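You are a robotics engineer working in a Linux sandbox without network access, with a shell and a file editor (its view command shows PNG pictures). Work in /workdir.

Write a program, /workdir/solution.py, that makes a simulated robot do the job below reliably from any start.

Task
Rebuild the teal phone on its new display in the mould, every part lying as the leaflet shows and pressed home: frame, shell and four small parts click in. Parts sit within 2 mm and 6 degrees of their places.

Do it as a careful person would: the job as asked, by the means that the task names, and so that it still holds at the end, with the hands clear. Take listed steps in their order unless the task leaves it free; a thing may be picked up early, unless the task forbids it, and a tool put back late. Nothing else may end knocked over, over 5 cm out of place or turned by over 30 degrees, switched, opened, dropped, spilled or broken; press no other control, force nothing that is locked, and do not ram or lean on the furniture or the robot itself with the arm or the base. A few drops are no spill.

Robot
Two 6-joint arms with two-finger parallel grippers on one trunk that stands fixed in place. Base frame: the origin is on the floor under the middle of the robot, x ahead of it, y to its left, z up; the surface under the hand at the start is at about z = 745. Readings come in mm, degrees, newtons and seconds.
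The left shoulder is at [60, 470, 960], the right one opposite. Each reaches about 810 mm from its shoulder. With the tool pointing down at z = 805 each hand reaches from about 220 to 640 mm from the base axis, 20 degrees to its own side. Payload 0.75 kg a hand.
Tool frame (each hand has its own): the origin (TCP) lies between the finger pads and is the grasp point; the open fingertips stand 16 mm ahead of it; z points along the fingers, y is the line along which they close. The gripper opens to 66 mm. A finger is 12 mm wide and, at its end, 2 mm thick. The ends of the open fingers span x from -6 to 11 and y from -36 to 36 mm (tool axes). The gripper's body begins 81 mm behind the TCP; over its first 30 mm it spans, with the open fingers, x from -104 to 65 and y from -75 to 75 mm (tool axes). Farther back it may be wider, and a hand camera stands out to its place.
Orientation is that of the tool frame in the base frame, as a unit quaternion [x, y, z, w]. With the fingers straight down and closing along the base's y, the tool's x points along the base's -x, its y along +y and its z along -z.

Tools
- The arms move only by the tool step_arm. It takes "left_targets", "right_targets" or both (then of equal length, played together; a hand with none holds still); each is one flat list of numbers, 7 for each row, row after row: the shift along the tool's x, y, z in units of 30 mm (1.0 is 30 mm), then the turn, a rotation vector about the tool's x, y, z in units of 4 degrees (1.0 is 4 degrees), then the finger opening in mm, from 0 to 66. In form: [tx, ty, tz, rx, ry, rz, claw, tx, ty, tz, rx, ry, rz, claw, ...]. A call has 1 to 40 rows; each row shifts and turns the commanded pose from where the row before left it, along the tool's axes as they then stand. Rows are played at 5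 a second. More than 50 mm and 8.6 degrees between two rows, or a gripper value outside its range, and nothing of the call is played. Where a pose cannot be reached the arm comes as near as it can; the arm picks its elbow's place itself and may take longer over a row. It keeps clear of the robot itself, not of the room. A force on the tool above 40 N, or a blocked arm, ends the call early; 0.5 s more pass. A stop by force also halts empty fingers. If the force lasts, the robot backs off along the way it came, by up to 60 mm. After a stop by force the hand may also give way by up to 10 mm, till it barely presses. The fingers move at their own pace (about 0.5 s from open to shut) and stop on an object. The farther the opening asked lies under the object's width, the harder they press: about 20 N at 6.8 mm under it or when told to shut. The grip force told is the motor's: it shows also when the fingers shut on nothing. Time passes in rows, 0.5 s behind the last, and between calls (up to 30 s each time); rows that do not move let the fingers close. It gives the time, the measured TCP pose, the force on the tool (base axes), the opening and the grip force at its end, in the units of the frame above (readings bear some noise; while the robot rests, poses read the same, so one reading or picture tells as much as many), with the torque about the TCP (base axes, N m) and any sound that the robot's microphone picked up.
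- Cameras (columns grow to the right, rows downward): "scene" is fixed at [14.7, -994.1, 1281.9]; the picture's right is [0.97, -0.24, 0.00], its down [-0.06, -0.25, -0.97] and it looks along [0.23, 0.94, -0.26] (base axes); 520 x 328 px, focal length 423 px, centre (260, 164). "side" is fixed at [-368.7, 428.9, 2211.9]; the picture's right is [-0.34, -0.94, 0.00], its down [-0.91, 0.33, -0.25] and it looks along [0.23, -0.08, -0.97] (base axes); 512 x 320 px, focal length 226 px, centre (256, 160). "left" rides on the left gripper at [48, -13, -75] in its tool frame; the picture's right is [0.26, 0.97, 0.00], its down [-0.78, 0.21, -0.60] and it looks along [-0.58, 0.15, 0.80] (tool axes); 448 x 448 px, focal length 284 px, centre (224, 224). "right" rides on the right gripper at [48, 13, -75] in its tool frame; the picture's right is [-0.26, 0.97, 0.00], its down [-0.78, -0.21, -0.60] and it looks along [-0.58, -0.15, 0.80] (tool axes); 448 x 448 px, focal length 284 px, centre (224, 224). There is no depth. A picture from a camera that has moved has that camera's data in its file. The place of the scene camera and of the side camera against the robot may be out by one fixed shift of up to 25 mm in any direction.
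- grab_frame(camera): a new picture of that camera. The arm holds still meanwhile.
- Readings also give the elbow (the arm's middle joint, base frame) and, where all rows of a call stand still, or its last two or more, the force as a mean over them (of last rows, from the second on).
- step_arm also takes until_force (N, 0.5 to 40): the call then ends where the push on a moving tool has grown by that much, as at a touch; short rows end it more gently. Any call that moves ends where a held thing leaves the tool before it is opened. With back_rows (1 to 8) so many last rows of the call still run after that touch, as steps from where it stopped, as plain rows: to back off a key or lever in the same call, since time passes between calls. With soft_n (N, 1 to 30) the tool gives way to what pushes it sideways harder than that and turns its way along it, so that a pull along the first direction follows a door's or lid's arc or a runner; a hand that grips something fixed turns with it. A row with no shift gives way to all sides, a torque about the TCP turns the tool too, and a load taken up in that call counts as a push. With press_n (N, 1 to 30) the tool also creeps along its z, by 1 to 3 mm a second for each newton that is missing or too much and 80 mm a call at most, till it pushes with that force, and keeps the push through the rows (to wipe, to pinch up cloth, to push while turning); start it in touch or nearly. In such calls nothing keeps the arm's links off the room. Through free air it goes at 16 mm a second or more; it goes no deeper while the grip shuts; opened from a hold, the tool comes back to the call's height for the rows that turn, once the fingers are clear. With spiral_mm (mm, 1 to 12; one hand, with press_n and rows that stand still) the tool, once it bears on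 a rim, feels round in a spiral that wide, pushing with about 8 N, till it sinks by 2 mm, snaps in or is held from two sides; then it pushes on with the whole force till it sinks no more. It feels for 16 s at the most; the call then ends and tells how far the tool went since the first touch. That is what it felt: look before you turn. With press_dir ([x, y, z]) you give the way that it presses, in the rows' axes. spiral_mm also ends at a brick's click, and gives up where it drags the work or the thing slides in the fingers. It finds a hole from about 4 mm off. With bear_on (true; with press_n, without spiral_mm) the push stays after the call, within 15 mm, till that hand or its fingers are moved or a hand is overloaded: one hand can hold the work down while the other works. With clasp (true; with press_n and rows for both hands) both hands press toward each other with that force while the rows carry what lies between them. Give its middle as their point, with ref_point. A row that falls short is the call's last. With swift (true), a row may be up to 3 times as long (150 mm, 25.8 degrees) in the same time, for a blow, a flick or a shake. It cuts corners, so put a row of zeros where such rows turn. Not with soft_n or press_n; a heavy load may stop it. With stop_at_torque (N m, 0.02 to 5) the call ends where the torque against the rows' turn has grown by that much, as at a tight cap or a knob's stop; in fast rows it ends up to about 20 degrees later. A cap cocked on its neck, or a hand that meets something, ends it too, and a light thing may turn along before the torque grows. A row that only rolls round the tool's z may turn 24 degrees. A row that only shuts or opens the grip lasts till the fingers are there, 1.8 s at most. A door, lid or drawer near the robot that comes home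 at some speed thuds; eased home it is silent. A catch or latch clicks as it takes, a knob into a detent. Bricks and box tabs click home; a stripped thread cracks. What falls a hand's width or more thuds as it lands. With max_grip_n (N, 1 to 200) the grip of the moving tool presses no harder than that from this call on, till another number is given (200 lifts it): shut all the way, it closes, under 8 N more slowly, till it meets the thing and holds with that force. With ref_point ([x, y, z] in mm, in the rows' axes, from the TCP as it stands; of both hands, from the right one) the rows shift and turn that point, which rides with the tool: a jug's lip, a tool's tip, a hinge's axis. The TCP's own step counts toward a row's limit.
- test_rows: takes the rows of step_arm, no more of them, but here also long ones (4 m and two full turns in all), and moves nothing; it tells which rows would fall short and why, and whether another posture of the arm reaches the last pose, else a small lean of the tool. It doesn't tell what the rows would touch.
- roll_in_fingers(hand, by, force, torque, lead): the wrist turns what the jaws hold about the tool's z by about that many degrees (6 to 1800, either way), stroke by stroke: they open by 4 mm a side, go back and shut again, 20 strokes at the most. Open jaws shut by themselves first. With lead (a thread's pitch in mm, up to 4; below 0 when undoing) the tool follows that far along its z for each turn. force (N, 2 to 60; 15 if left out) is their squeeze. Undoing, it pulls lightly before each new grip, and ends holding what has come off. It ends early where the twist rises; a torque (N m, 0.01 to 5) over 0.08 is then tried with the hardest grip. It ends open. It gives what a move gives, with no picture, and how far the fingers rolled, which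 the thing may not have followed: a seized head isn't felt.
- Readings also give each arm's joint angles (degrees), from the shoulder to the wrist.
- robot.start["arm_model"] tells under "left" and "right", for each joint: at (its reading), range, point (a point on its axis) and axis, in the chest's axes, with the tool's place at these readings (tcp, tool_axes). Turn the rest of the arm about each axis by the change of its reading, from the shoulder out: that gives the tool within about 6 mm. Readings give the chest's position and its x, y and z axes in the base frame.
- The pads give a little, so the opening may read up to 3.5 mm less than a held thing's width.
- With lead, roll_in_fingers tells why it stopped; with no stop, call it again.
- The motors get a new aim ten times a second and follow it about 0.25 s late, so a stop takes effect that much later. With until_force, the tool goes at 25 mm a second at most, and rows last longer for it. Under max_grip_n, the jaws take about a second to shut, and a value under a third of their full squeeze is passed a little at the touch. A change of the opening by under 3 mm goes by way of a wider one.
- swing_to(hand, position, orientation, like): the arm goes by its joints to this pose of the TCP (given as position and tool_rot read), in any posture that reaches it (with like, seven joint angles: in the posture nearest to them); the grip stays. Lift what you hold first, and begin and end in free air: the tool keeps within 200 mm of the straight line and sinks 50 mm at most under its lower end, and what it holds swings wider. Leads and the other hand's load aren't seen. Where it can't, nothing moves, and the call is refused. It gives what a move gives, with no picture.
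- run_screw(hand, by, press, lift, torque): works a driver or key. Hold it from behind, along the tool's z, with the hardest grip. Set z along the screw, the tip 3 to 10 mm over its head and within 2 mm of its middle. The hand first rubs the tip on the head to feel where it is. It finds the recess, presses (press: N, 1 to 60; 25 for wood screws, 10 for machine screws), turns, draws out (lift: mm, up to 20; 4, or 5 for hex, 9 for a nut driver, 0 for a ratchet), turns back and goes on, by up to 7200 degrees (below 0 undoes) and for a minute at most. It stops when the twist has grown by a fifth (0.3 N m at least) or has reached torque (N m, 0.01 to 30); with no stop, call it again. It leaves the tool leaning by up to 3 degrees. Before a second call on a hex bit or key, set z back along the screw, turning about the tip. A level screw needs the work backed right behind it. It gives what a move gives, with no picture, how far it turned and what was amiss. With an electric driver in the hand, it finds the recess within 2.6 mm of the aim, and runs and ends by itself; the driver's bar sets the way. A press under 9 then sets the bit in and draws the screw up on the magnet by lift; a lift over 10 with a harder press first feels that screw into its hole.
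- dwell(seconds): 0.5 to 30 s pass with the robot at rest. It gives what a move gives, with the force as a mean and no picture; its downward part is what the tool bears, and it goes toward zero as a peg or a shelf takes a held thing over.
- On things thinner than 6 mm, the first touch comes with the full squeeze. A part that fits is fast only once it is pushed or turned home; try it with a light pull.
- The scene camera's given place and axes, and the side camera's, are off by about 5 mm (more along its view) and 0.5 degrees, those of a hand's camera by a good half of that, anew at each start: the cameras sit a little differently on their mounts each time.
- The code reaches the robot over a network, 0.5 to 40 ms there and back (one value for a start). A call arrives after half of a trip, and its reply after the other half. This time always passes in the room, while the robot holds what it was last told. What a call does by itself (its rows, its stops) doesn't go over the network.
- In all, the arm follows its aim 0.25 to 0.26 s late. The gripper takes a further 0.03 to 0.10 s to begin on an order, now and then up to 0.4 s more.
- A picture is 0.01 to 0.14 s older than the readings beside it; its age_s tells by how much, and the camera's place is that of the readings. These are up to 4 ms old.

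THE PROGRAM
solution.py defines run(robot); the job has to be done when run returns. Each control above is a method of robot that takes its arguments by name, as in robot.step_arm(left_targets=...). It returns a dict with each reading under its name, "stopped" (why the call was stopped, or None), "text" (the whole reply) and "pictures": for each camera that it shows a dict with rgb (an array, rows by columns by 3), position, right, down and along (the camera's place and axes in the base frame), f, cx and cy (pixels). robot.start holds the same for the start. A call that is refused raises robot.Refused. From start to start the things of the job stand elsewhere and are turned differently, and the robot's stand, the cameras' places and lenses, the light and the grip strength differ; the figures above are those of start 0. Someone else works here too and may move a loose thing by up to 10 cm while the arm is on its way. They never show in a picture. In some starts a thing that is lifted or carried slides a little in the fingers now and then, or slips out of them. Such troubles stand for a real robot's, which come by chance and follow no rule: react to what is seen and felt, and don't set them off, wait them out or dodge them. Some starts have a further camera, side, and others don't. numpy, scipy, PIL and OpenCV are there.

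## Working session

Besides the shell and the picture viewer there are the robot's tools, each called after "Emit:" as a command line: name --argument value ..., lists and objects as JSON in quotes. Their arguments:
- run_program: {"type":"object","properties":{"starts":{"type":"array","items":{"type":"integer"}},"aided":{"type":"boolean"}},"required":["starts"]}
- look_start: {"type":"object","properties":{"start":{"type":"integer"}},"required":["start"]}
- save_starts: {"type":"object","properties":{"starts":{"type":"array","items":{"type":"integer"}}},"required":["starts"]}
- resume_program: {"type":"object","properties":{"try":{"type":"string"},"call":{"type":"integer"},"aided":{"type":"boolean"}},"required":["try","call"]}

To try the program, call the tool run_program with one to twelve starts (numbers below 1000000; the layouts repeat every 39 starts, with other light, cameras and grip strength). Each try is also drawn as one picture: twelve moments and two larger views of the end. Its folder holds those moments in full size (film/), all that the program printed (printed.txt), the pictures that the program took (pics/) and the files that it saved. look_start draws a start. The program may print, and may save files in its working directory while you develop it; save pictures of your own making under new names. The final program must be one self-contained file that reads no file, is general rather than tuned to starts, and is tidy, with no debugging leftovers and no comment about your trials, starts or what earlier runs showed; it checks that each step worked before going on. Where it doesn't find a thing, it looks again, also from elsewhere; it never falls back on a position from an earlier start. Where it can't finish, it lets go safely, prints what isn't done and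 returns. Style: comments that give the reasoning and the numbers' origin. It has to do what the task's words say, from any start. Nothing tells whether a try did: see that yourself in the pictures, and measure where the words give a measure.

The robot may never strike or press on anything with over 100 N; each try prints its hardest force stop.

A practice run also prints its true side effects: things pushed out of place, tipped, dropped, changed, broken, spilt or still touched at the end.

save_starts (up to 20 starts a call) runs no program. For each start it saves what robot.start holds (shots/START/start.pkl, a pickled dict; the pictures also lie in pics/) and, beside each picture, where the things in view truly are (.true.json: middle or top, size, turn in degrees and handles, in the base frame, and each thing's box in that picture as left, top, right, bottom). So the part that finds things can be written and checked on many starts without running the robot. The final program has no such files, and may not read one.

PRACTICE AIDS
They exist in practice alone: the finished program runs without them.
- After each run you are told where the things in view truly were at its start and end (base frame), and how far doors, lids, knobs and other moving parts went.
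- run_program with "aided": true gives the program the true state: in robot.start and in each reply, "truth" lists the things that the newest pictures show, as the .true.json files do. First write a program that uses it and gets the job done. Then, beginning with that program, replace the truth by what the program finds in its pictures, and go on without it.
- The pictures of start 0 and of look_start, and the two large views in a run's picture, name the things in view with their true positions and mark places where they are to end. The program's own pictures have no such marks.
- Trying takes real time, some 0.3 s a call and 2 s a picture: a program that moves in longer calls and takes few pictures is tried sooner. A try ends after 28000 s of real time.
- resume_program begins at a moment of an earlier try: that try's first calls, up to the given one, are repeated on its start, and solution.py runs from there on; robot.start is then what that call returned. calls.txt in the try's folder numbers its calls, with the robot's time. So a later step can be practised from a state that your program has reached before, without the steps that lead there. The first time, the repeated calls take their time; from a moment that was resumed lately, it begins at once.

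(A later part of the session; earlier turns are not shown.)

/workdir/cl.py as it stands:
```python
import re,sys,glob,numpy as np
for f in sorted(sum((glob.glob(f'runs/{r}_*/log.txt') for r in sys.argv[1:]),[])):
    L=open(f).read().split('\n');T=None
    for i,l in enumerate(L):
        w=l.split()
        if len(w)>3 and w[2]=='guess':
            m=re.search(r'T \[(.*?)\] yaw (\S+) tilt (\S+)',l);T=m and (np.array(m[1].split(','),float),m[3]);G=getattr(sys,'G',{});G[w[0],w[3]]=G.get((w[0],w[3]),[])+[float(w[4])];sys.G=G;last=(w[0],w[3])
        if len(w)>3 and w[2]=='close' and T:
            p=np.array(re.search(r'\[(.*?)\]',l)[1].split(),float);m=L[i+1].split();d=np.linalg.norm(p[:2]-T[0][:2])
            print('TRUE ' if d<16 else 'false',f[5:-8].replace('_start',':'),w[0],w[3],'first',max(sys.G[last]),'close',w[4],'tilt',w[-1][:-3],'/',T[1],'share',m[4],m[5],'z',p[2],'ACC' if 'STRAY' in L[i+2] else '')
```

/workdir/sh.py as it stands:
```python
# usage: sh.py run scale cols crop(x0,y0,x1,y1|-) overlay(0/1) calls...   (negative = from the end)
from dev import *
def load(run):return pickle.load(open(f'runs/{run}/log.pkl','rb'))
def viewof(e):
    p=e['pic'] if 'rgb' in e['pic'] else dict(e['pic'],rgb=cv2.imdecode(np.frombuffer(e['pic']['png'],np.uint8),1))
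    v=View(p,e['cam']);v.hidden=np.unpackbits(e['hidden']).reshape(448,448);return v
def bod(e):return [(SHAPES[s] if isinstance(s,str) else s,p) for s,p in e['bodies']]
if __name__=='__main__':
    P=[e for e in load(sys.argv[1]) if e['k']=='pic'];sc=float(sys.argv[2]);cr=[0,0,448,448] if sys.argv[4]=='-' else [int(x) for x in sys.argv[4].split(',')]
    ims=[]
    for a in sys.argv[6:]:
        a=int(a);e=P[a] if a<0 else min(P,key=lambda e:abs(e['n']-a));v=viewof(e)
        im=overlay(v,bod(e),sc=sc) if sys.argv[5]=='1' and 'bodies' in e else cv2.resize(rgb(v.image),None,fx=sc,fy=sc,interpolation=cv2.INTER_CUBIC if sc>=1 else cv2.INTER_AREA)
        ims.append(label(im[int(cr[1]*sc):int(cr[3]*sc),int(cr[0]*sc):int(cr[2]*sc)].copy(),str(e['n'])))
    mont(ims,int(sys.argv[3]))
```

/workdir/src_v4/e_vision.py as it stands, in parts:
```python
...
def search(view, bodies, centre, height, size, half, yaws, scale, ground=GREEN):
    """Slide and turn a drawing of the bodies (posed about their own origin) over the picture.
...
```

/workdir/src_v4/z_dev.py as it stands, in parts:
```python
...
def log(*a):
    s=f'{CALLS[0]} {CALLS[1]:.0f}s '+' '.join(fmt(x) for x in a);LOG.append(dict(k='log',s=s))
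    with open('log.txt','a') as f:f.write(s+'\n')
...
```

View /workdir/v/a.png

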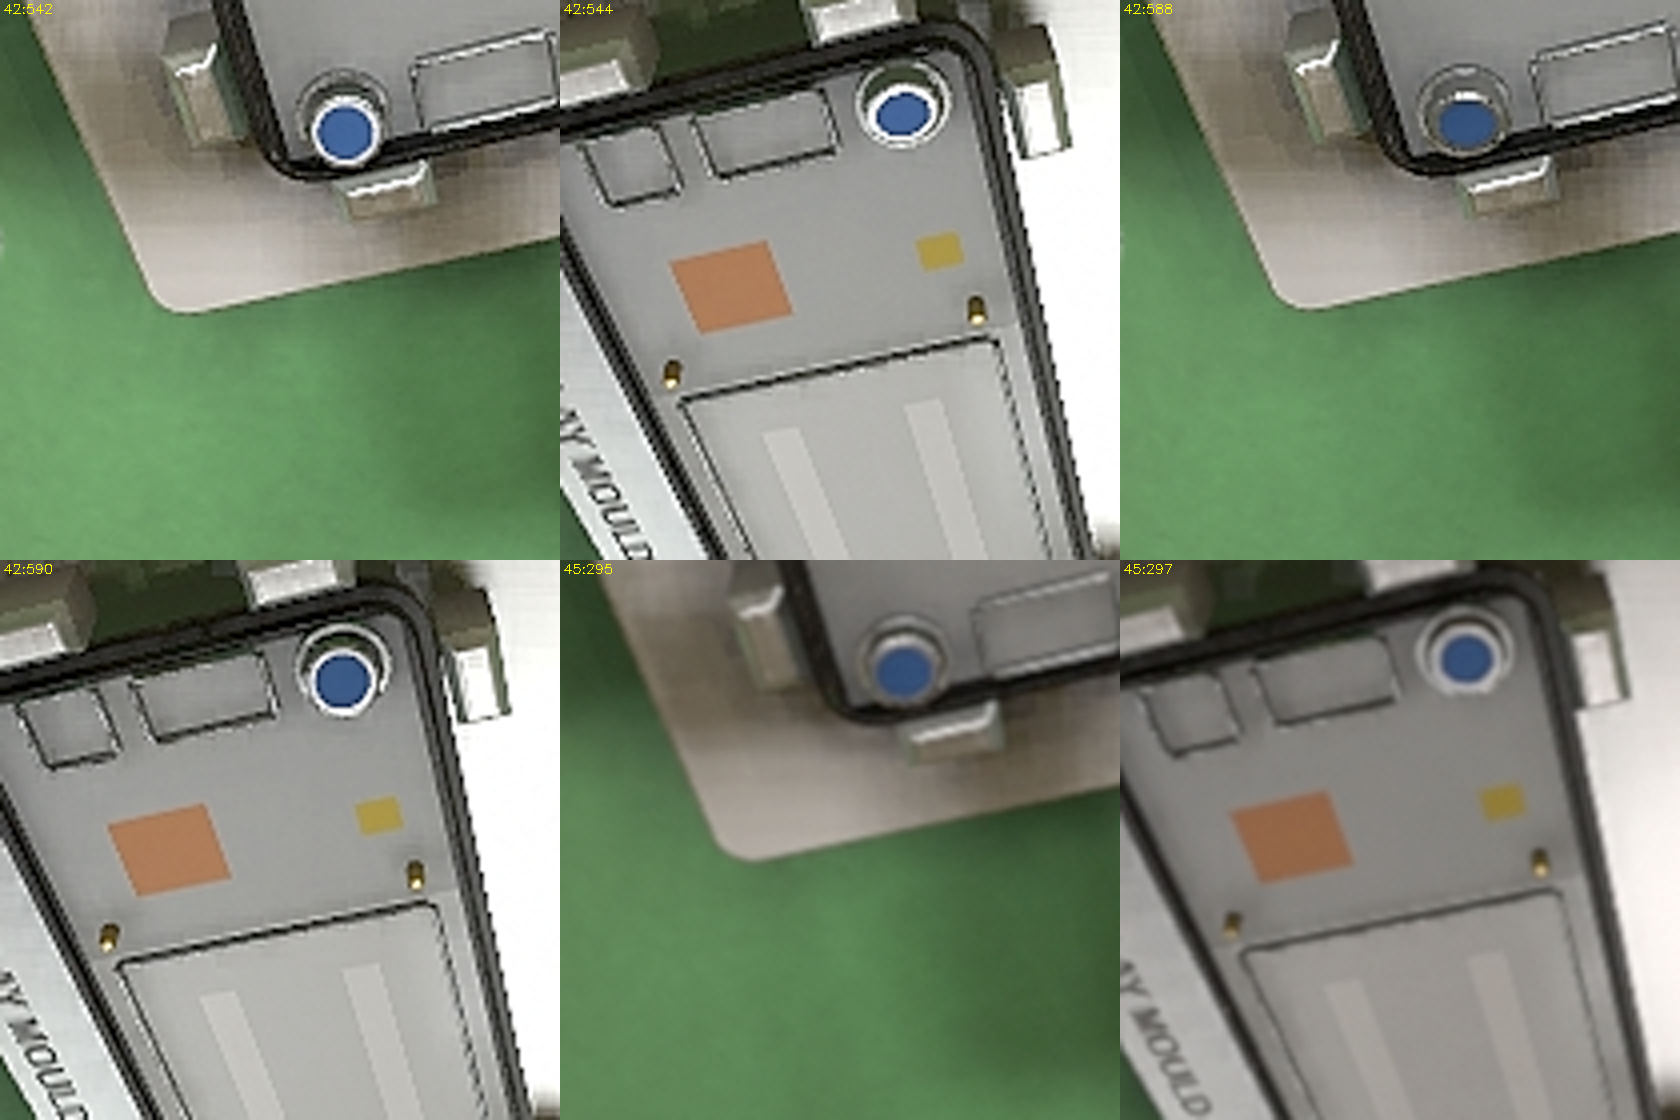

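```bash
cd /workdir; cat al.py; ls -la runs/0{27,28,29,30,31}_*/log.pkl | awk '{print $5,$9}' | tr '\n' ';'; for r in runs/0{27,28,29,30}_*; do grep -H INSPECT $r/log.txt | grep -E "vib|selfie|ear|jack|batt" | sed -E 's/runs.//; s/.log.txt//; s/ [0-9]+s INSPECT//; s/T \[.*\] yaw \S+//' | cut -c1-120; done | sort -k2,2 -s | head -120
```

```text
# al.py run a b : arm log between calls
from sh import *
L=load(sys.argv[1].replace('_','_start'));a,b=int(sys.argv[2]),int(sys.argv[3])
class R:start={'chest position':[0,0,959.9]}
for e in L:
    if e['k']=='arm' and a<=e['n']<=b:
        A=Arm.__new__(Arm);A.shoulder=np.array([60,-470 if e['h']=='right' else 470,959.9])
        print(e['n'],np.round(carry(e['tool'],TIP),1),'F',e['F'],'op',e['op'],e['ff'],'lag',np.round(A.joints(e['cmd'])-A.joints(e['pose']),2))
    if e['k']=='truth' and a<=e['n']<=b and len(sys.argv)>4:
        print(e['n'],[(t['name'][-7:],t['centre'],t['tilt']) for t in e['things'] if any(k in t['name'] for k in sys.argv[4:])])
58073049 runs/027_start0/log.pkl;15134611 runs/027_start12/log.pkl;40411167 runs/027_start2/log.pkl;8830189 runs/027_start26/log.pkl;20185206 runs/027_start29/log.pkl;15135342 runs/027_start31/log.pkl;77176854 runs/028_start0/log.pkl;20867735 runs/028_start12/log.pkl;78528241 runs/028_start2/log.pkl;41765365 runs/028_start26/log.pkl;31640473 runs/028_start29/log.pkl;20234686 runs/028_start31/log.pkl;62021568 runs/028_start40/log.pkl;62033181 runs/028_start42/log.pkl;151882449 runs/028_start43/log.pkl;73465350 runs/028_start44/log.pkl;33565250 runs/029_start12/log.pkl;19643616 runs/029_start26/log.pkl;12666295 runs/029_start29/log.pkl;48766257 runs/029_start31/log.pkl;12666845 runs/029_start42/log.pkl;89472278 runs/030_start0/log.pkl;90985231 runs/030_start12/log.pkl;73059526 runs/030_start2/log.pkl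;92345343 runs/030_start26/log.pkl;71244072 runs/030_start29/log.pkl;89076507 runs/030_start3/log.pkl;17006111 runs/030_start31/log.pkl;114789841 runs/030_start5/log.pkl;164080009 runs/030_start6/log.pkl;9652110 runs/030_start7/log.pkl;19498502 runs/031_start1/log.pkl;20356154 runs/031_start10/log.pkl;72836925 runs/031_start12/log.pkl;69923529 runs/031_start26/log.pkl;87004641 runs/031_start29/log.pkl;75767343 runs/031_start31/log.pkl;22392470 runs/031_start4/log.pkl;21004179 runs/031_start42/log.pkl;66552822 runs/031_start45/log.pkl;13778485 runs/031_start46/log.pkl;14545112 runs/031_start8/log.pkl;028_start43:639 batt 0.76 [-0.28 0.10 -0.27 -0.55 0.30 0.66] 0.53 0.08  tilt 0 [770.0, 775.0]
030_start0:1235 batt 0.86 [-0.23 -0.02 -0.79 -0.05 1.49 -0.28] 0.35 -0.08  tilt 0 [770.0, 775.0]
030_start12:1148 batt 0.75 [0.13 -0.11 -0.36 -0.13 0.46 -0.40] 0.32 -0.10  tilt 0 [770.0, 775.0]
030_start2:1018 batt 0.78 [-0.93 0.06 0.41 -0.92 2.32 -0.54] 1.15 1.82  tilt 2 [770.0, 777.0]
030_start2:1064 batt 0.76 [-0.36 -0.25 -0.28 -0.57 0.90 -0.02] 0.36 0.35  tilt 0 [770.0, 775.0]
030_start26:982 batt 0.91 [-0.61 -0.09 0.36 -0.44 3.30 0.09] 0.69 2.04  tilt 2 [770.0, 777.0]
030_start26:1026 batt 0.91 [-0.57 -0.03 0.37 0.11 3.32 -0.35] 0.74 1.93  tilt 2 [770.0, 777.0]
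030_start26:1070 batt 0.92 [-0.62 -0.06 0.24 -0.20 3.34 -0.14] 0.71 1.86  tilt 2 [770.0, 777.0]
030_start26:1115 batt 0.86 [-0.25 -0.30 0.25 -0.32 3.29 -0.04] 0.32 1.88  tilt 2 [770.0, 777.0]
030_start26:1161 batt 0.82 [0.41 -0.70 1.14 -2.05 -0.88 -0.23] 0.81 2.32  tilt 2 [770.0, 777.0]
030_start26:1205 batt 0.89 [-0.45 -0.20 0.09 -0.24 3.56 -0.34] 0.62 1.83  tilt 2 [770.0, 777.0]
030_start26:1249 batt 0.90 [-0.56 -0.26 0.26 -0.10 3.37 0.34] 0.74 1.84  tilt 2 [770.0, 777.0]
030_start26:1291 batt 0.88 [-0.55 0.18 0.04 0.27 3.99 -0.11] 0.66 1.98  tilt 2 [770.0, 777.0]
030_start26:1335 batt 0.90 [0.40 0.21 -0.82 -0.20 2.05 -0.40] 0.73 0.20  tilt 0 [770.0, 775.0]
030_start29:974 batt 0.81 [-0.31 -0.45 1.34 -2.60 -2.11 0.05] 0.52 3.30  tilt 2 [770.0, 777.0]
030_start29:1020 batt 0.77 [0.01 -0.09 0.22 -0.53 -1.04 -0.03] 0.10 0.90  tilt 0 [770.0, 775.0]
030_start3:1142 batt 0.76 [0.08 -0.19 -0.34 -0.82 -0.69 0.21] 0.29 0.29  tilt 0 [770.0, 775.0]
030_start5:1448 batt 0.85 [-0.30 -0.56 -0.65 -2.41 3.41 -1.05] 1.10 1.83  tilt 2 [770.0, 777.0]
030_start5:1492 batt 0.89 [0.21 -0.08 -0.71 -0.29 1.75 -0.10] 0.40 0.21  tilt 0 [770.0, 775.0]
030_start6:1810 batt 0.81 [-0.34 0.14 -1.18 -0.70 2.29 0.25] 0.46 0.14  tilt 0 [770.0, 775.0]
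027_start0:349 ear 0.76 [0.17 1.37 0.62 6.45 2.07 -0.64] 1.44 1.50
027_start0:392 ear 0.92 [-0.47 -0.30 -0.24 -0.68 5.52 2.00] 0.72 0.15
028_start0:282 ear 0.84 [0.49 -1.05 0.89 -4.67 -11.5 0.26] 1.11 2.10  tilt 6 [770.0, 775.0]
028_start2:351 ear 0.86 [-0.44 -0.40 -0.20 0.23 7.94 0.60] 0.54 0.28  tilt 0 [770.0, 774.0]
028_start40:274 ear 0.72 [0.18 -1.11 0.92 -5.83 -6.09 0.16] 1.17 1.95  tilt 6 [770.0, 775.0]
028_start40:336 ear 0.89 [-0.42 -0.05 0.01 0.47 4.83 0.58] 0.50 0.35  tilt 0 [770.0, 774.0]
028_start42:302 ear 0.75 [0.18 -0.88 0.97 -3.43 -3.85 1.05] 0.96 1.59  tilt 6 [770.0, 775.0]
028_start42:343 ear 0.73 [-0.15 -0.05 0.17 1.03 0.02 0.08] 0.16 0.30  tilt 0 [770.0, 774.0]
028_start43:284 ear 0.89 [-0.46 0.02 0.11 0.01 11.2 0.18] 0.55 0.75  tilt 0 [770.0, 774.0]
028_start44:292 ear 0.73 [-0.24 0.12 0.27 0.20 -0.38 -0.12] 0.27 0.32  tilt 0 [770.0, 774.0]
030_start0:666 ear 0.76 [0.94 -1.58 0.81 -5.48 -13.4 -0.33] 1.63 2.21  tilt 7 [770.0, 775.0]
030_start0:713 ear 0.88 [-0.24 -0.33 -0.13 -1.07 2.71 -0.06] 0.33 0.15  tilt 0 [770.0, 774.0]
030_start12:584 ear 0.83 [0.15 -0.15 -0.06 0.46 -1.83 0.64] 0.22 0.10  tilt 0 [770.0, 774.0]
030_start2:457 ear 0.85 [-0.13 -0.97 0.94 -3.94 3.76 0.45] 1.00 1.62  tilt 6 [770.0, 775.0]
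030_start2:500 ear 0.85 [-0.36 -0.41 0.03 0.00 8.24 0.07] 0.42 0.51  tilt 0 [770.0, 774.0]
030_start26:460 ear 0.78 [0.29 0.28 -0.06 0.64 -1.91 -0.42] 0.34 0.13  tilt 0 [770.0, 774.0]
030_start29:454 ear 0.81 [-0.00 -0.08 0.07 0.91 -1.88 0.22] 0.14 0.28  tilt 0 [770.0, 774.0]
030_start3:544 ear 0.87 [0.21 -0.19 0.23 0.16 -3.61 0.91] 0.32 0.45  tilt 0 [770.0, 774.0]
030_start6:585 ear 0.95 [-0.34 -0.35 -0.09 0.18 5.27 -0.31] 0.39 0.23  tilt 0 [770.0, 774.0]
028_start43:557 jack 0.93 [-0.37 1.15 0.45 3.89 0.76 1.32] 1.31 0.75  tilt 0 [770.0, 775.0]
028_start43:597 jack 0.91 [-0.24 0.04 0.39 -1.48 -0.09 1.42] 0.33 0.48  tilt 0 [770.0, 775.0]
030_start0:1163 jack 0.78 [-0.30 -0.06 0.40 0.12 -1.92 0.34] 0.45 0.64  tilt 0 [770.0, 775.0]
030_start12:1074 jack 0.89 [0.13 -0.35 -0.14 -4.64 -0.78 0.47] 0.42 0.21  tilt 0 [770.0, 775.0]
030_start2:945 jack 0.78 [-0.22 0.45 -0.20 -0.22 -1.04 0.32] 0.51 -0.06  tilt 0 [770.0, 775.0]
030_start26:868 jack 0.84 [0.14 -0.33 -0.06 0.17 -1.71 0.42] 0.39 0.15  tilt 0 [770.0, 775.0]
030_start29:901 jack 0.71 [-0.41 0.19 0.07 -1.01 -0.86 1.71] 0.57 0.22  tilt 0 [770.0, 775.0]
030_start5:1304 jack 0.79 [-0.16 0.36 0.19 1.57 -0.74 1.33] 0.52 0.37  tilt 0 [770.0, 775.0]
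027_start0:241 selfie 0.60 [0.70 -0.42 -1.21 0.71 -8.06 -0.53] 0.78 -0.59
028_start0:235 selfie 0.53 [0.60 -0.24 -1.12 1.49 -7.93 0.07] 0.65 -0.46  tilt 0 [770.0, 775.0]
028_start2:310 selfie 0.50 [-0.02 -0.15 -0.79 0.92 -1.15 1.01] 0.27 -0.64  tilt 0 [770.0, 775.0]
028_start40:234 selfie 0.64 [-0.07 0.06 -0.41 1.60 -0.13 -1.17] 0.16 -0.29  tilt 0 [770.0, 775.0]
028_start42:261 selfie 0.51 [0.09 -0.82 -0.97 -0.05 -0.52 -2.42] 0.99 -0.93  tilt 0 [770.0, 775.0]
028_start43:243 selfie 0.58 [0.09 -0.54 -0.77 0.09 -2.10 -2.33] 0.71 -0.61  tilt 0 [770.0, 775.0]
028_start44:252 selfie 0.47 [0.37 -0.51 -0.77 0.12 -2.52 -0.15] 0.53 -0.58  tilt 0 [770.0, 775.0]
029_start12:256 selfie 0.61 [0.33 -0.50 -1.04 0.34 -5.72 0.80] 0.58 -0.62  tilt 0 [770.0, 775.0]
029_start31:388 selfie 0.56 [0.01 0.33 -0.58 3.40 -1.43 -1.85] 0.47 -0.24  tilt 0 [770.0, 775.0]
030_start12:417 selfie 0.47 [0.78 -0.38 -0.84 1.57 -11.9 0.42] 0.91 0.11  tilt 0 [770.0, 775.0]
030_start2:388 selfie 0.53 [-0.11 -0.32 -0.31 0.16 0.34 -1.94] 0.47 -0.27  tilt 0 [770.0, 775.0]
030_start26:391 selfie 0.53 [0.84 -0.36 -0.98 1.30 -9.92 1.88] 1.05 -0.20  tilt 0 [770.0, 775.0]
030_start29:385 selfie 0.49 [0.30 -0.55 -0.71 0.95 -4.43 -1.07] 0.67 -0.32  tilt 0 [770.0, 775.0]
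030_start3:432 selfie 0.53 [1.24 -0.14 -0.69 -0.07 -8.18 2.55] 1.46 -0.09  tilt 11 [770.0, 776.0]
030_start3:481 selfie 0.56 [-0.02 -0.09 -0.04 0.28 -1.77 0.67] 0.18 0.11  tilt 0 [770.0, 775.0]
027_start0:199 vib 0.89 [-0.23 -0.05 -0.60 0.04 5.74 0.01] 0.26 -0.18
027_start2:198 vib 0.94 [-0.36 -0.11 -0.66 -0.57 2.32 0.00] 0.36 -0.48
028_start0:195 vib 0.95 [-0.30 0.04 -0.92 -1.09 3.35 -0.00] 0.31 -0.66  tilt 0 [770.0, 774.0]
028_start2:270 vib 0.93 [-0.16 0.13 -0.30 0.94 4.07 0.00] 0.17 0.00  tilt 0 [770.0, 774.0]
028_start26:218 vib 0.96 [-0.28 -0.30 -0.74 1.20 3.83 0.01] 0.38 -0.45  tilt 0 [770.0, 774.0]
028_start40:194 vib 0.95 [-0.07 0.12 -0.49 -2.50 3.64 0.01] 0.29 -0.17  tilt 0 [770.0, 774.0]
028_start42:219 vib 0.85 [-0.01 0.05 -0.56 0.24 2.83 -0.00] 0.18 -0.36  tilt 0 [770.0, 774.0]
028_start43:201 vib 0.91 [-0.38 0.17 -0.48 -1.54 3.41 -0.00] 0.39 -0.21  tilt 0 [770.0, 774.0]
028_start44:212 vib 0.90 [0.09 -0.01 -0.27 -0.23 3.65 0.00] 0.33 -0.01  tilt 0 [770.0, 774.0]
029_start12:217 vib 0.84 [-0.19 -0.26 -0.58 -0.79 3.67 0.01] 0.27 -0.31  tilt 0 [770.0, 774.0]
029_start31:275 vib 0.96 [-0.33 0.05 -0.43 0.46 3.81 0.01] 0.34 -0.15  tilt 0 [770.0, 774.0]
030_start12:342 vib 0.94 [-0.19 0.32 -0.32 -0.22 2.43 0.00] 0.33 -0.15  tilt 0 [770.0, 774.0]
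030_start2:315 vib 0.96 [-0.23 -0.14 -0.64 -0.71 2.45 0.00] 0.24 -0.46  tilt 0 [770.0, 774.0]
030_start26:320 vib 0.90 [0.25 0.11 -0.63 -0.72 3.15 0.01] 0.46 -0.40  tilt 0 [770.0, 774.0]
030_start29:313 vib 0.93 [-0.13 -0.22 -1.10 -1.66 1.64 -0.00] 0.22 -0.93  tilt 0 [770.0, 774.0]
030_start5:461 vib 0.93 [-0.33 -0.21 -0.42 0.87 4.56 0.02] 0.34 -0.09  tilt 0 [770.0, 774.0]
030_start6:455 vib 0.86 [0.16 0.00 -0.82 -0.31 4.94 0.01] 0.49 -0.46  tilt 0 [770.0, 774.0]
```

```bash
cd /workdir; cat sh.py; cat mm.py
```

```text
# usage: sh.py run scale cols crop(x0,y0,x1,y1|-) overlay(0/1) calls...   (negative = from the end)
from dev import *
def load(run):return pickle.load(open(f'runs/{run}/log.pkl','rb'))
def viewof(e):
    p=e['pic'] if 'rgb' in e['pic'] else dict(e['pic'],rgb=cv2.imdecode(np.frombuffer(e['pic']['png'],np.uint8),1))
    v=View(p,e['cam']);v.hidden=np.unpackbits(e['hidden']).reshape(448,448);return v
def bod(e):return [(SHAPES[s] if isinstance(s,str) else s,p) for s,p in e['bodies']]
if __name__=='__main__':
    P=[e for e in load(sys.argv[1]) if e['k']=='pic'];sc=float(sys.argv[2]);cr=[0,0,448,448] if sys.argv[4]=='-' else [int(x) for x in sys.argv[4].split(',')]
    ims=[]
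    for a in sys.argv[6:]:
        a=int(a);e=P[a] if a<0 else min(P,key=lambda e:abs(e['n']-a));v=viewof(e)
        im=overlay(v,bod(e),sc=sc) if sys.argv[5]=='1' and 'bodies' in e else cv2.resize(rgb(v.image),None,fx=sc,fy=sc,interpolation=cv2.INTER_CUBIC if sc>=1 else cv2.INTER_AREA)
        ims.append(label(im[int(cr[1]*sc):int(cr[3]*sc),int(cr[0]*sc):int(cr[2]*sc)].copy(),str(e['n'])))
    mont(ims,int(sys.argv[3]))
# mm.py scale cols crop run:call ...
from sh import *
sc=float(sys.argv[1]);cr=[0,0,448,448] if sys.argv[3]=='-' else [int(x) for x in sys.argv[3].split(',')];ims=[];C={}
for a in sys.argv[4:]:
    r,n=a.split(':');ov=n.endswith('o');n=int(n.rstrip('o'));r=r.replace('_','_start')
    if r not in C:C={r:[e for e in load(r) if e['k']=='pic']}
    e=min(C[r],key=lambda e:abs(e['n']-n));v=viewof(e)
    im=overlay(v,bod(e),sc=sc) if ov and 'bodies' in e else cv2.resize(rgb(v.image),None,fx=sc,fy=sc,interpolation=cv2.INTER_CUBIC if sc>=1 else cv2.INTER_AREA)
    if not ov:im=(255*(im/255.)**.75).astype(np.uint8)
    ims.append(label(im[int(cr[1]*sc):int(cr[3]*sc),int(cr[0]*sc):int(cr[2]*sc)].copy(),f"{r[-2:]}:{e['n']}"))
mont(ims,int(sys.argv[2]))
```

```bash
cd /workdir; awk '$1>=1803' runs/031_start42/log.txt | grep -vE " fix | measure " | cut -c1-170; for s in 12 26 29 31 45; do echo == $s; awk '/DONE glass/{p=1} p' runs/031_start$s/log.txt | grep -E "slide mould|slid |now mould|TEXT" | head -8 | cut -c1-140; done; sed -n '1812,1826p' runs/031_start42/calls.txt | cut -c1-150
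```

```text
1803 2657s phone 0.60 [-0.04 0.03 0.00 -0.00 -0.00 0.19]
1803 2657s INSPECT glass 0.94 [0.02 -0.06 -0.56 -0.26 2.73 0.01] 0.15 -0.27 T [307.0, 5.0, 778.0] yaw -100.0 tilt 0 [777.0, 780.0]
1803 2657s DONE glass
1817 2686s TEXT ['heard: pop'] None
1817 2686s slide mould -5 0.26 58.30
1819 2696s slid [11.7 16.3] [-13.3 5.30 5.10] 58.30
1820 2700s TEXT ['heard: snap'] None
1820 2700s slid [11.7 16.2] [-7.50 -2.80 5.20] 58.30
1821 2705s slid [5.75 9.08] [-8.80 -4.90 4.10] 58.30
1828 2716s sight mould 0.70 [507.9 90.3 745.0] -92.00
1830 2721s now mould [504.6 94.9 742.0] -92.94 [0.00 -0.08 0.18 -0.33 -0.56 -0.11]
1841 2741s slide modules 0 0.39 29.90
1843 2749s slid [-2.59 1.94] [-6.30 -6.20 6.30] 30.30
1850 2760s sight modules 0.76 [532.9 -150.7 745.0] 84.00
1852 2765s now modules [535.0 -150.4 743.7] 83.68 [0.00 -0.04 0.46 -1.22 -0.21 0.61]
1862 2786s slide modules 25 8.29 30.10
1864 2797s slid [-11.8 2.86] [1.90 -0.60 8.00] 30.40
1865 2801s slid [-5.60 4.02] [13.4 4.20 7.50] 30.40
1872 2812s sight modules 0.49 [406.9 -186.7 745.0] -28.00
1874 2817s now modules [405.8 -188.3 743.8] -28.73 [0.00 0.05 0.51 -1.22 -0.21 0.61]
1883 2832s slide modules 0 6.65 29.80
1885 2839s slid [-3.56 3.34] [-6.50 -5.80 5.50] 30.10
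1891 2848s sight modules 0.75 [439.9 -135.7 745.0] -116.00
1893 2853s now modules [440.4 -134.3 743.8] -116.42 [0.00 -0.00 0.40 -1.23 -0.14 0.61]
1894 2857s FINISHED 6 14
== 12
1224 1500s slide mould -5 -1.47 58.50
1226 1510s slid [20.7 25.9] [-13.2 3.00 6.80] 58.60
1227 1515s slid [5.72 10.9] [-6.30 -4.70 5.40] 58.60
1228 1519s slid [5.72 10.8] [-1.70 -9.90 5.60] 58.60
1238 1541s now mould [507.9 96.7 743.6] -94.24 [0.00 0.09 -0.01 -0.68 0.32 -1.71]
1251 1573s slid [-2.70 2.46] [-3.30 -4.10 6.30] 30.20
== 26
1176 1276s slide mould -40 12.70 0.00
1178 1287s TEXT ['left hand out of reach, approached as far as the arm can: row 38 (row 38: joint 2 at its end (1 is at the shoulder); short
1179 1289s slid [9.58 51.5] [-11.5 3.00 6.00] 0.00
1180 1292s TEXT ['left hand out of reach, approached as far as the arm can: row 7 (row 7: joint 2 at its end (1 is at the shoulder); short b
1180 1292s slid [8.40 48.7] [10.0 -10.5 6.50] 0.00
1181 1294s TEXT ['left hand out of reach, approached as far as the arm can: row 3 (row 3: joint 2 at its end (1 is at the shoulder); short b
1181 1294s slid [8.90 47.4] [9.80 -11.0 8.30] 0.00
1182 1296s TEXT ['left hand out of reach, approached as far as the arm can: row 3 (row 3: joint 2 at its end (1 is at the shoulder); short b
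== 29
1333 1719s slide mould 0 0.15 58.10
1335 1731s slid [14.6 26.9] [-12.2 1.10 4.60] 58.10
1336 1735s slid [13.0 25.1] [0.40 -12.6 5.40] 58.10
1337 1739s slid [-0.72 4.63] [2.00 -13.3 5.60] 58.10
1346 1756s now mould [504.7 153.0 744.1] -92.74 [0.00 0.03 -0.42 0.22 2.14 1.57]
1359 1786s slid [-4.05 2.67] [-3.20 -4.40 8.10] 29.80
1379 1830s slid [-11.3 -1.63] [7.70 3.60 7.80] 30.20
1399 1874s slid [-5.70 -0.85] [-2.70 -2.40 5.70] 29.90
== 31
1270 1512s slid [-0.39 -0.43] [-5.90 2.20 7.10] 29.70
1291 1550s slide mould -5 -0.23 58.40
1293 1560s slid [22.6 25.6] [-10.9 1.80 5.60] 58.40
1294 1564s slid [9.19 14.0] [-14.7 3.30 4.50] 58.40
1295 1568s slid [1.17 5.58] [-4.90 -5.80 6.20] 58.40
1304 1584s now mould [498.4 82.2 743.0] -95.19 [0.00 0.10 -0.54 -5.13 0.83 -2.89]
1317 1617s slid [-2.52 2.02] [-6.60 -5.70 7.00] 30.10
== 45
1191 1291s slid [-1.00 -0.29] [-5.20 1.80 6.40] 29.60
1212 1332s slide mould -5 -0.38 58.50
1214 1342s slid [22.5 26.6] [-13.4 3.80 4.60] 58.50
1215 1347s slid [5.23 11.1] [-14.3 2.20 3.90] 58.60
1216 1350s slid [5.30 10.9] [0.00 -11.4 5.10] 58.60
1225 1368s now mould [501.1 84.1 743.4] -94.77 [0.00 0.10 -0.04 -2.95 -0.50 -3.52]
1238 1397s slid [-3.51 2.68] [-4.00 -7.10 6.50] 30.20
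1257 1440s slid [-10.3 -3.91] [7.10 4.60 8.70] 30.50
1812 2678.2 s swing_to
1813 2679.7 s swing_to
1814 2681.2 s swing_to
1815 2682.7 s swing_to
1816 2684.2 s swing_to
1817 2686.4 s step_arm
1818 2688.1 s step_arm
1819 2696.4 s step_arm
1820 2700.5 s step_arm
1821 2704.6 s step_arm
1822 2706.1 s swing_to
1823 2708.2 s step_arm
1824 2709.7 s swing_to
1825 2711.2 s swing_to
1826 2712.8 s swing_to
```

```bash
cd /workdir; python3 cl.py 030 031 | sort -k1,1 -k4,4 | cut -c1-110 | awk '{ $5=""; $7=""; $9=""; print}' | head -150
```

```text
TRUE 030:26 930 batt  16.36  21.45  19 / 19 share 0.72 160 z 751.9 ACC
TRUE 030:3 1091 batt  16.47  21.75  0 / 0 share 0.80 176 z 743.3 ACC
TRUE 030:5 1370 batt  3.36  6.87  0 / 0 share 0.81 180 z 774.5 ACC
TRUE 030:5 1403 batt  3.09  6.86  6 / 7 share 0.68 147 z 773.7 ACC
TRUE 030:6 1739 batt  10.13  13.17  4 / 0 share 0.82 183 z 757.5 ACC
TRUE 031:31 951 batt  32.21  38.41  0 / 0 share 0.84 191 z 748.4 ACC
TRUE 031:42 1527 batt  5.13  10.48  0 / 2 share 0.77 164 z 767.3 ACC
TRUE 030:3 733 cam  16.62  20.31  4 / 0 share 1.00 120 z 743.3 ACC
TRUE 030:3 771 cam  11.45  15.23  10 / 0 share 0.84 101 z 756.8 ACC
TRUE 030:6 1014 cam  9.13  12.23  11 / 0 share 0.81 97 z 757.1 ACC
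TRUE 030:5 1011 charge  4.5  3.50  21 / 23 share 0.67 192 z 773.4 ACC
TRUE 030:6 1112 charge  8.69  7.84  0 / 0 share 0.87 254 z 749.0 ACC
TRUE 031:8 656 charge  10.99  9.87  163 / 152 share 0.05 6 z 758.1 ACC
TRUE 031:8 738 charge  4.09  8.61  179 / 166 share 0.87 104 z 751.9 ACC
TRUE 031:8 793 charge  15.86  20.77  173 / 163 share 0.50 60 z 746.4 ACC
TRUE 031:8 830 charge  8.8  13.58  0 / 0 share 0.64 192 z 743.2 ACC
TRUE 031:8 857 charge  9.71  13.68  0 / 0 share 0.75 215 z 742.9 ACC
TRUE 030:0 127 display  16.6  20.59  1 / 0 share 0.85 552 z 745.0 ACC
TRUE 030:6 123 display  6.23  4.70  10 / 11 share 0.01 5 z 756.0 ACC
TRUE 030:6 160 display  2.03  7.46  0 / 0 share 0.79 472 z 743.6 ACC
TRUE 030:6 221 display  5.1  8.21  0 / 0 share 0.79 470 z 770.9 ACC
TRUE 030:7 129 display  15.87  19.89  0 / 0 share 0.55 336 z 744.4 ACC
TRUE 031:29 137 display  23.07  28.51  0 / 0 share 0.87 528 z 745.2 ACC
TRUE 031:4 123 display  6.23  2.56  0 / 0 share 0.81 473 z 757.7
TRUE 031:4 135 display  4.29  4.95  0 / 0 share 0.81 468 z 757.7 ACC
TRUE 030:0 599 ear  12.39  15.06  12 / 0 share 0.98 114 z 748.5 ACC
TRUE 030:12 471 ear  12.87  16.77  17 / 0 share 1.00 116 z 745.2 ACC
TRUE 031:8 288 ear  18.83  22.93  179 / 0 share 0.96 65 z 747.1 ACC
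TRUE 030:0 257 frame  14.42  18.90  0 / 0 share 0.84 708 z 744.1 ACC
TRUE 030:0 293 frame  6.13  10.73  0 / 0 share 0.85 725 z 744.6 ACC
TRUE 030:12 199 frame  5.08  7.32  1 / 0 share 0.87 740 z 758.9 ACC
TRUE 030:3 205 frame  19.83  24.33  0 / 0 share 0.92 780 z 743.3 ACC
TRUE 030:3 248 frame  13.48  18.07  0 / 0 share 0.83 716 z 743.3 ACC
TRUE 030:5 203 frame  7.04  9.83  15 / 16 share 0.79 669 z 762.1 ACC
TRUE 030:5 237 frame  2.45  4.92  0 / 0 share 0.76 645 z 771.1 ACC
TRUE 030:6 331 frame  16.02  20.58  0 / 0 share 0.87 752 z 743.8 ACC
TRUE 031:1 202 frame  13.74  18.02  10 / 10 share 0.90 801 z 755.9 ACC
TRUE 030:12 1298 glass  13.93  17.61  8 / 0 share 1.00 120 z 744.2 ACC
TRUE 030:5 1651 glass  12.08  17.13  179 / 180 share mould [374.2 z 747.4
TRUE 030:6 2016 glass  12.91  15.56  2 / 0 share 0.98 118 z 749.3 ACC
TRUE 031:10 414 glass  16.48  19.73  179 / 0 share 0.45 29 z 747.3 ACC
TRUE 031:31 1171 glass  21.72  21.71  0 / 0 share 0.60 72 z 748.2 ACC
TRUE 030:5 1243 jack  20.43  24.40  15 / 0 share 0.94 72 z 750.4 ACC
TRUE 030:6 1336 jack  19.5  25.18  17 / 0 share 0.92 68 z 744.1 ACC
TRUE 030:6 1372 jack  10.26  15.98  19 / 0 share 0.93 70 z 744.4 ACC
TRUE 030:6 1408 jack  10.35  15.74  22 / 0 share 0.92 69 z 744.4 ACC
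TRUE 030:6 1443 jack  10.46  16.37  20 / 0 share 0.92 69 z 744.5 ACC
TRUE 030:6 1479 jack  10.27  15.92  20 / 0 share 0.91 68 z 744.5 ACC
TRUE 030:6 1514 jack  10.55  16.45  21 / 0 share 0.91 68 z 744.4 ACC
TRUE 030:6 1550 jack  10.53  16.14  17 / 0 share 0.91 68 z 744.5 ACC
TRUE 030:6 1577 jack  6.96  12.95  20 / 0 share 0.93 70 z 744.8 ACC
TRUE 030:6 1605 jack  6.95  12.89  22 / 0 share 0.89 67 z 745.0 ACC
TRUE 030:6 1633 jack  6.94  12.83  19 / 0 share 0.92 70 z 744.7 ACC
TRUE 030:6 1661 jack  6.99  12.78  17 / 0 share 0.88 67 z 744.9 ACC
TRUE 030:6 1689 jack  6.97  12.89  19 / 0 share 0.88 66 z 745.0 ACC
TRUE 031:4 479 jack  18.82  25.36  179 / 0 share 0.91 58 z 747.1 ACC
TRUE 031:4 569 jack  1.93  6.43  94 / 90 share 0.97 31 z 750.5 ACC
TRUE 031:4 608 jack  12.29  19.37  179 / 180 share 0.98 63 z 747.7 ACC
TRUE 031:4 651 jack  6.04  8.71  81 / 90 share 0.62 20 z 750.4 ACC
TRUE 031:4 720 jack  3.89  6.22  77 / 90 share 0.41 13 z 750.4 ACC
TRUE 031:4 765 jack  5.83  9.13  89 / 90 share 0.62 20 z 750.6 ACC
TRUE 030:6 638 main  10.73  12.23  0 / 0 share 0.92 659 z 743.8 ACC
TRUE 030:6 677 main  5.52  7.25  18 / 19 share 0.80 572 z 751.8 ACC
TRUE 030:6 724 main  2.89  4.32  0 / 0 share 0.92 665 z 743.9 ACC
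TRUE 030:0 550 selfie  3.43  6.65  155 / 2 share mould [261.7 z 772.7
TRUE 030:5 515 selfie  7.37  9.82  160 / 0 share modules [366.9 z 754.0
TRUE 030:6 518 selfie  2.7  6.34  175 / 180 share mould [315.3 z 774.8
TRUE 031:4 356 selfie  14.22  16.84  179 / 0 share 0.96 54 z 747.5 ACC
TRUE 030:0 1308 shell  8.17  13.16  178 / 6 share panels [571.7 z 765.3
TRUE 030:3 1208 shell  16.28  20.96  0 / 0 share 0.68 233 z 744.1 ACC
TRUE 030:3 1252 shell  9.69  14.41  156 / 20 share mould [275.3 z 776.4
TRUE 031:29 1164 shell  12.76  19.47  3 / 6 share 0.62 234 z 760.2 ACC
TRUE 031:42 1624 shell  13.35  20.90  5 / 7 share 0.88 266 z 758.8 ACC
TRUE 030:5 712 shield  11.57  15.12  1 / 0 share 0.96 219 z 749.8 ACC
TRUE 030:5 747 shield  8.52  12.29  0 / 0 share 0.96 220 z 749.6 ACC
TRUE 030:6 826 shield  6.29  10.14  0 / 0 share 0.92 210 z 757.6 ACC
TRUE 030:6 891 shield  8.82  13.97  0 / 5 share 0.97 221 z 770.8 ACC
TRUE 031:9 363 shield  17.36  23.68  180 / 0 share 0.93 112 z 746.0 ACC
TRUE 031:9 403 shield  11.4  18.60  179 / 180 share 0.82 99 z 746.7 ACC
TRUE 030:0 1052 speaker  5.39  8.20  7 / 8 share 0.73 135 z 769.4 ACC
TRUE 030:3 955 speaker  8.91  13.28  169 / 180 share mould [302.9 z 761.5
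TRUE 030:5 1113 speaker  3.85  6.76  4 / 0 share 0.98 180 z 757.6 ACC
TRUE 030:5 1148 speaker  3.61  6.47  2 / 1 share 0.76 139 z 771.2 ACC
TRUE 030:6 1231 speaker  20.4  23.92  4 / 0 share 1.00 184 z 744.2 ACC
TRUE 031:1 674 speaker  16.6  22.62  180 / 0 share 0.68 73 z 747.5 ACC
TRUE 031:12 763 speaker  5.16  9.88  12 / 14 share 0.81 132 z 770.9 ACC
TRUE 031:46 791 speaker  15.32  21.14  180 / 0 share 0.70 76 z 747.2 ACC
TRUE 030:0 427 vib  14.18  18.10  10 / 0 share 1.00 80 z 743.9 ACC
TRUE 030:0 472 vib  2.12  2.93  112 / 90 share 1.80 [288.0 z 773.0
TRUE 030:0 476 vib  1.8  3.70  112 / 90 share mould [290.8 z 773.1
TRUE 030:3 360 vib  14.27  17.71  160 / 180 share mould [341.8 z 748.0
TRUE 030:5 376 vib  4.05  6.67  3 / 0 share 0.78 62 z 769.0 ACC
TRUE 030:5 412 vib  3.54  6.04  2 / 0 share 0.75 60 z 768.6 ACC
TRUE 031:1 322 vib  17.22  21.52  133 / 180 share 0.28 11 z 749.6 ACC
TRUE 031:1 367 vib  7.65  13.53  180 / 180 share 1.00 48 z 747.1 ACC
TRUE 031:1 435 vib  19.29  25.13  179 / 180 share 1.00 48 z 747.1 ACC
TRUE 031:1 479 vib  3.37  3.79  90 / 90 share 0.60 24 z 747.3 ACC
TRUE 031:1 518 vib  6.23  10.50  0 / 0 share 1.00 80 z 743.3 ACC
TRUE 031:1 546 vib  18.23  22.84  1 / 0 share 1.00 80 z 743.5 ACC
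TRUE 031:42 321 vib  1.71  3.33  68 / 90 share 0.55 22 z 754.4 ACC
TRUE 031:42 370 vib  6.09  4.94  87 / 90 share 0.62 25 z 747.9 ACC
TRUE 031:42 409 vib  4.81  8.30  0 / 0 share 1.00 80 z 742.4 ACC
TRUE 031:42 464 vib  16.7  19.34  0 / 0 share 1.00 80 z 742.1 ACC
TRUE 031:46 282 vib  18.89  23.00  179 / 0 share 0.77 37 z 749.4 ACC
TRUE 031:46 323 vib  2.22  2.20  90 / 90 share 0.62 25 z 749.8
false 031:8 697 charge  6.29  4.88  0 / 166 share 0.07 21 z 761.1 ACC
false 030:5 598 ear  2.19  3.46  171 / 180 share mould [277.7 z 773.0
false 031:8 339 ear  1.5  -0.13  4 / 90 share 0.26 30 z 761.4
false 031:8 347 ear  3.66  4.64  0 / 90 share 0.03 3 z 755.2 ACC
false 031:8 383 ear  3.27  4.18  0 / 90 share 0.03 3 z 754.9 ACC
false 031:8 413 ear  18.82  23.82  1 / 90 share 0.08 9 z 742.6 ACC
false 031:10 464 glass  5.89  7.66  180 / 90 share 0.00 0 z 746.4 ACC
false 030:3 1028 jack  5.37  6.31  117 / 0 share mould [339.5 z 750.4
false 031:4 520 jack  5.93  5.42  90 / 90 share 0.03 1 z 749.9 ACC
false 031:4 565 jack  2.33  2.86  122 / 90 share 0.12 4 z 751.3
false 031:4 423 selfie  1.23  1.71  26 / 90 share 0.15 7 z 767.6
false 031:9 450 shield  4.79  -0.35  180 / 90 share 0.00 0 z 746.9
false 031:9 454 shield  4.23  -1.61  106 / 90 share 0.01 1 z 753.5
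false 031:9 458 shield  3.69  -3.18  105 / 90 share 0.00 0 z 757.3
false 031:1 726 speaker  2.07  -1.55  90 / 90 share 0.08 5 z 752.9
false 031:1 746 speaker  10.32  13.09  0 / 90 share 0.00 0 z 743.5 ACC
false 031:46 839 speaker  6.6  9.04  0 / 90 share 0.00 0 z 743.0 ACC
false 031:46 335 vib  3.27  4.90  67 / 90 share 0.00 0 z 749.3 ACC
```

```bash
cd /workdir; cat > ms.py <<'E'
# ms.py runs... : landing statistics per part
import re,sys,glob,numpy as np
np.set_printoptions(precision=2,suppress=True,linewidth=200)
D={}
def vec(l):return np.array(re.search(r'\[(.*?)\]',l)[1].split(),float)
for f in sorted(sum((glob.glob(f'runs/{r}_*/log.txt') for r in sys.argv[1:]),[])):
    cur=None
    for l in open(f):
        w=l.split()
        if len(w)<4:continue
        if w[2]=='gripped':cur=dict(leads=[],downs=[],seens=[],off=vec(l))
        if cur is None:continue
        if w[2:4]==['at','lead']:cur['leads'].append(vec(l))
        if w[2]=='down':cur['downs'].append(vec(l))
        if w[2]=='seen':cur['seens'].append(vec(l))
        if w[2]=='INSPECT' and cur['seens']:
            cur['insp']=vec(l);m=re.search(r'tilt (\d+)',l);cur['tilt']=int(m[1]) if m else -1;D.setdefault(w[3],[]).append(cur);cur=None
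for p,C in D.items():
    L=np.concatenate([c['leads'] for c in C]);Dn=np.concatenate([c['downs'] for c in C]);S=np.array([c['seens'][-1] for c in C]);I=np.array([c['insp'][:3] for c in C]);ok=np.array([c['tilt']==0 for c in C])
    print(f'{p:8s} n={len(C)} land/put={len(L)/len(C):.1f} bad={sum(c["tilt"]>0 for c in C)} lead',L.mean(0),L.std(0),'down',Dn.mean(0),Dn.std(0),'seen',S[ok].mean(0),'insp',I[ok].mean(0),I[ok].std(0))
    for c in C:
        if c['tilt']>0 and p in('ear','selfie','vib','jack'):print('     ',c['leads'][-1],c['downs'][-1],c['seens'][-1],c['insp'][:3],c['off'])
E
python3 ms.py 028 029 030 031
```

```text
Traceback (most recent call last):
  File "/workdir/ms.py", line 11, in <module>
    if w[2]=='gripped':cur=dict(leads=[],downs=[],seens=[],off=vec(l))
                                                               ~~~^^^
  File "/workdir/ms.py", line 5, in vec
    def vec(l):return np.array(re.search(r'\[(.*?)\]',l)[1].split(),float)
                               ~~~~~~~~~~~~~~~~~~~~~~~~~^^^
TypeError: 'NoneType' object is not subscriptable
```

```bash
cd /workdir; sed -i "s/off=vec(l))/off=vec(l) if '[' in l else None)/" ms.py; python3 ms.py 028 029 030 031
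```

```text
display  n=32 land/put=1.1 bad=0 lead [-0.31 -0.15  4.21] [0.43 0.36 0.46] down [ 0.01 -0.1   0.22] [0.32 0.2  0.6 ] seen [-0.13 -0.06 -0.11] insp [ 0.25 -0.02 -0.  ] [0.31 0.21 0.12]
frame    n=30 land/put=1.1 bad=0 lead [-0.28 -0.08  3.27] [0.45 0.32 0.58] down [-0.11 -0.03  1.15] [0.34 0.26 0.75] seen [-0.42 -0.01  0.66] insp [-0.62  0.15  0.04] [0.41 0.39 0.61]
vib      n=23 land/put=1.2 bad=2 lead [0.26 0.14 1.03] [0.49 0.6  0.43] down [-0.01  0.19  0.13] [0.52 0.52 0.77] seen [-0.19 -0.07  0.04] insp [-0.15  0.01 -0.56] [0.17 0.17 0.2 ]
      [-0.36 -0.09  1.34] [-0.38 -0.13  0.13] [-0.26 -0.36  0.97] [-0.8  -0.19  0.38] [-0.38 -0.55 -0.11]
      [ 0.68 -0.67  0.76] [ 0.21 -0.25  0.23] [ 0.27 -0.5  -0.36] [ 0.25 -0.18  0.45] [ 0.    0.96 -0.06]
selfie   n=20 land/put=1.4 bad=1 lead [ 0.18 -0.11  1.  ] [0.38 0.34 0.34] down [-0.1  -0.11  0.04] [0.41 0.39 0.76] seen [-0.03 -0.33 -0.23] insp [ 0.22 -0.32 -0.68] [0.33 0.25 0.29]
      [0.62 0.32 0.78] [0.19 0.34 0.67] [0.7  0.06 0.54] [ 1.24 -0.14 -0.69] [-0.   -0.86 -0.04]
ear      n=29 land/put=1.3 bad=11 lead [-0.01  0.    1.34] [0.43 0.49 0.9 ] down [-0.17  0.03  0.68] [0.33 0.51 1.31] seen [0.08 0.03 0.31] insp [-0.16 -0.17  0.06] [0.27 0.2  0.13]
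      [-0.04  0.23  1.19] [-0.04  0.23  0.99] [ 0.    0.49 -0.05] [ 0.49 -1.05  0.89] None
      [-0.42 -0.31  2.11] [-0.42 -0.31  2.11] [-0.35 -0.37  2.27] [ 0.18 -1.11  0.92] None
      [-0.13 -0.05  1.55] [-0.5   0.17  0.84] [-0.39 -0.1   0.05] [ 0.18 -0.88  0.97] None
      [ 0.25 -0.1   0.4 ] [ 0.02 -0.16 -0.3 ] [-0.04 -0.28 -0.01] [ 0.94 -1.58  0.81] [-0.59 -0.02 -0.48]
      [ 0.7  -0.4   0.82] [ 0.37 -0.25  0.5 ] [ 0.13 -0.2   0.17] [-0.13 -0.97  0.94] [-1.34 -0.09 -0.13]
      [-0.21  0.18  1.26] [-0.31  0.18  1.06] [-0.19  0.66  0.24] [-0.31  1.19  0.85] [ 0.62  0.1  -0.18]
      [ 0.12 -0.51  0.74] [-0.31 -0.27  0.33] [-0.22 -0.55 -0.09] [-0.03 -1.53  0.6 ] [-0.56  0.18 -0.51]
      [-0.23 -0.85  0.68] [-0.22 -0.96 -0.01] [-0.06 -0.69 -0.01] [ 0.04 -2.12  0.84] [-0.47  0.26 -0.01]
      [0.6  0.09 0.28] [-0.03  0.1  -0.23] [ 0.1  -0.36  0.41] [-0.13 -1.78  0.8 ] [-0.86  0.23 -0.19]
      [ 0.12 -0.31  0.29] [-0.08 -0.3   0.19] [ 0.06 -0.12  0.99] [-0.03 -1.    0.77] [-0.45  0.26  0.01]
      [ 0.25 -0.74  0.51] [-0.08 -0.84 -0.59] [ 0.36 -0.19 -0.72] [ 0.34 -0.75  0.83] [-0.4   0.16 -0.18]
main     n=18 land/put=1.2 bad=0 lead [ 0.19 -0.08  3.37] [0.35 0.3  0.36] down [-0.46  0.19  2.11] [0.37 0.28 1.03] seen [-0.29  0.14  1.9 ] insp [-0.04  0.21 -0.03] [0.22 0.31 0.16]
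shield   n=17 land/put=1.4 bad=1 lead [ 0.21 -0.08  1.56] [0.34 0.3  0.44] down [-0.15 -0.02  0.4 ] [0.38 0.25 0.56] seen [-0.56 -0.33  0.03] insp [-0.12  0.25  1.08] [0.15 0.32 0.18]
cam      n=17 land/put=1.0 bad=1 lead [ 0.08 -0.    0.8 ] [0.21 0.26 0.29] down [-0.03  0.07 -0.18] [0.27 0.23 0.49] seen [ 0.23 -0.19 -0.47] insp [ 0.23 -0.32 -0.05] [0.11 0.37 0.58]
charge   n=10 land/put=1.2 bad=0 lead [ 0.07 -0.03  3.09] [0.33 0.57 0.33] down [-0.06  0.05  0.71] [0.18 0.53 1.27] seen [-0.37 -0.37  0.43] insp [ 0.13  0.11 -0.26] [0.15 0.31 0.18]
speaker  n=14 land/put=1.0 bad=0 lead [-0.16 -0.05  1.2 ] [0.3  0.27 0.31] down [-0.18 -0.12  0.46] [0.11 0.27 0.7 ] seen [-0.09 -0.16  0.37] insp [ 0.05 -0.03 -0.02] [0.2  0.23 0.37]
jack     n=14 land/put=1.4 bad=0 lead [-0.16  0.32  1.86] [0.45 0.8  1.55] down [-0.1   0.27  1.05] [0.39 0.83 2.02] seen [-0.05  0.03  0.07] insp [-0.18  0.14  0.18] [0.18 0.41 0.22]
batt     n=28 land/put=1.0 bad=11 lead [ 0.05 -0.23  0.97] [0.31 0.29 0.43] down [ 0.02 -0.19 -0.18] [0.32 0.32 0.73] seen [-0.05 -0.1  -0.35] insp [-0.17 -0.08 -0.5 ] [0.31 0.18 0.49]
shell    n=13 land/put=1.1 bad=0 lead [-0.3  -0.1   2.72] [0.42 0.41 0.83] down [-0.04 -0.07  0.44] [0.31 0.4  1.46] seen [-0.2  -0.03 -0.25] insp [-0.06  0.01 -0.56] [0.34 0.23 0.32]
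glass    n=11 land/put=2.0 bad=0 lead [0.08 0.03 0.98] [0.42 0.33 0.38] down [-0.01  0.02  0.53] [0.45 0.35 0.9 ] seen [ 0.25 -0.16 -0.05] insp [-0.02  0.02 -0.37] [0.2  0.14 0.55]
```

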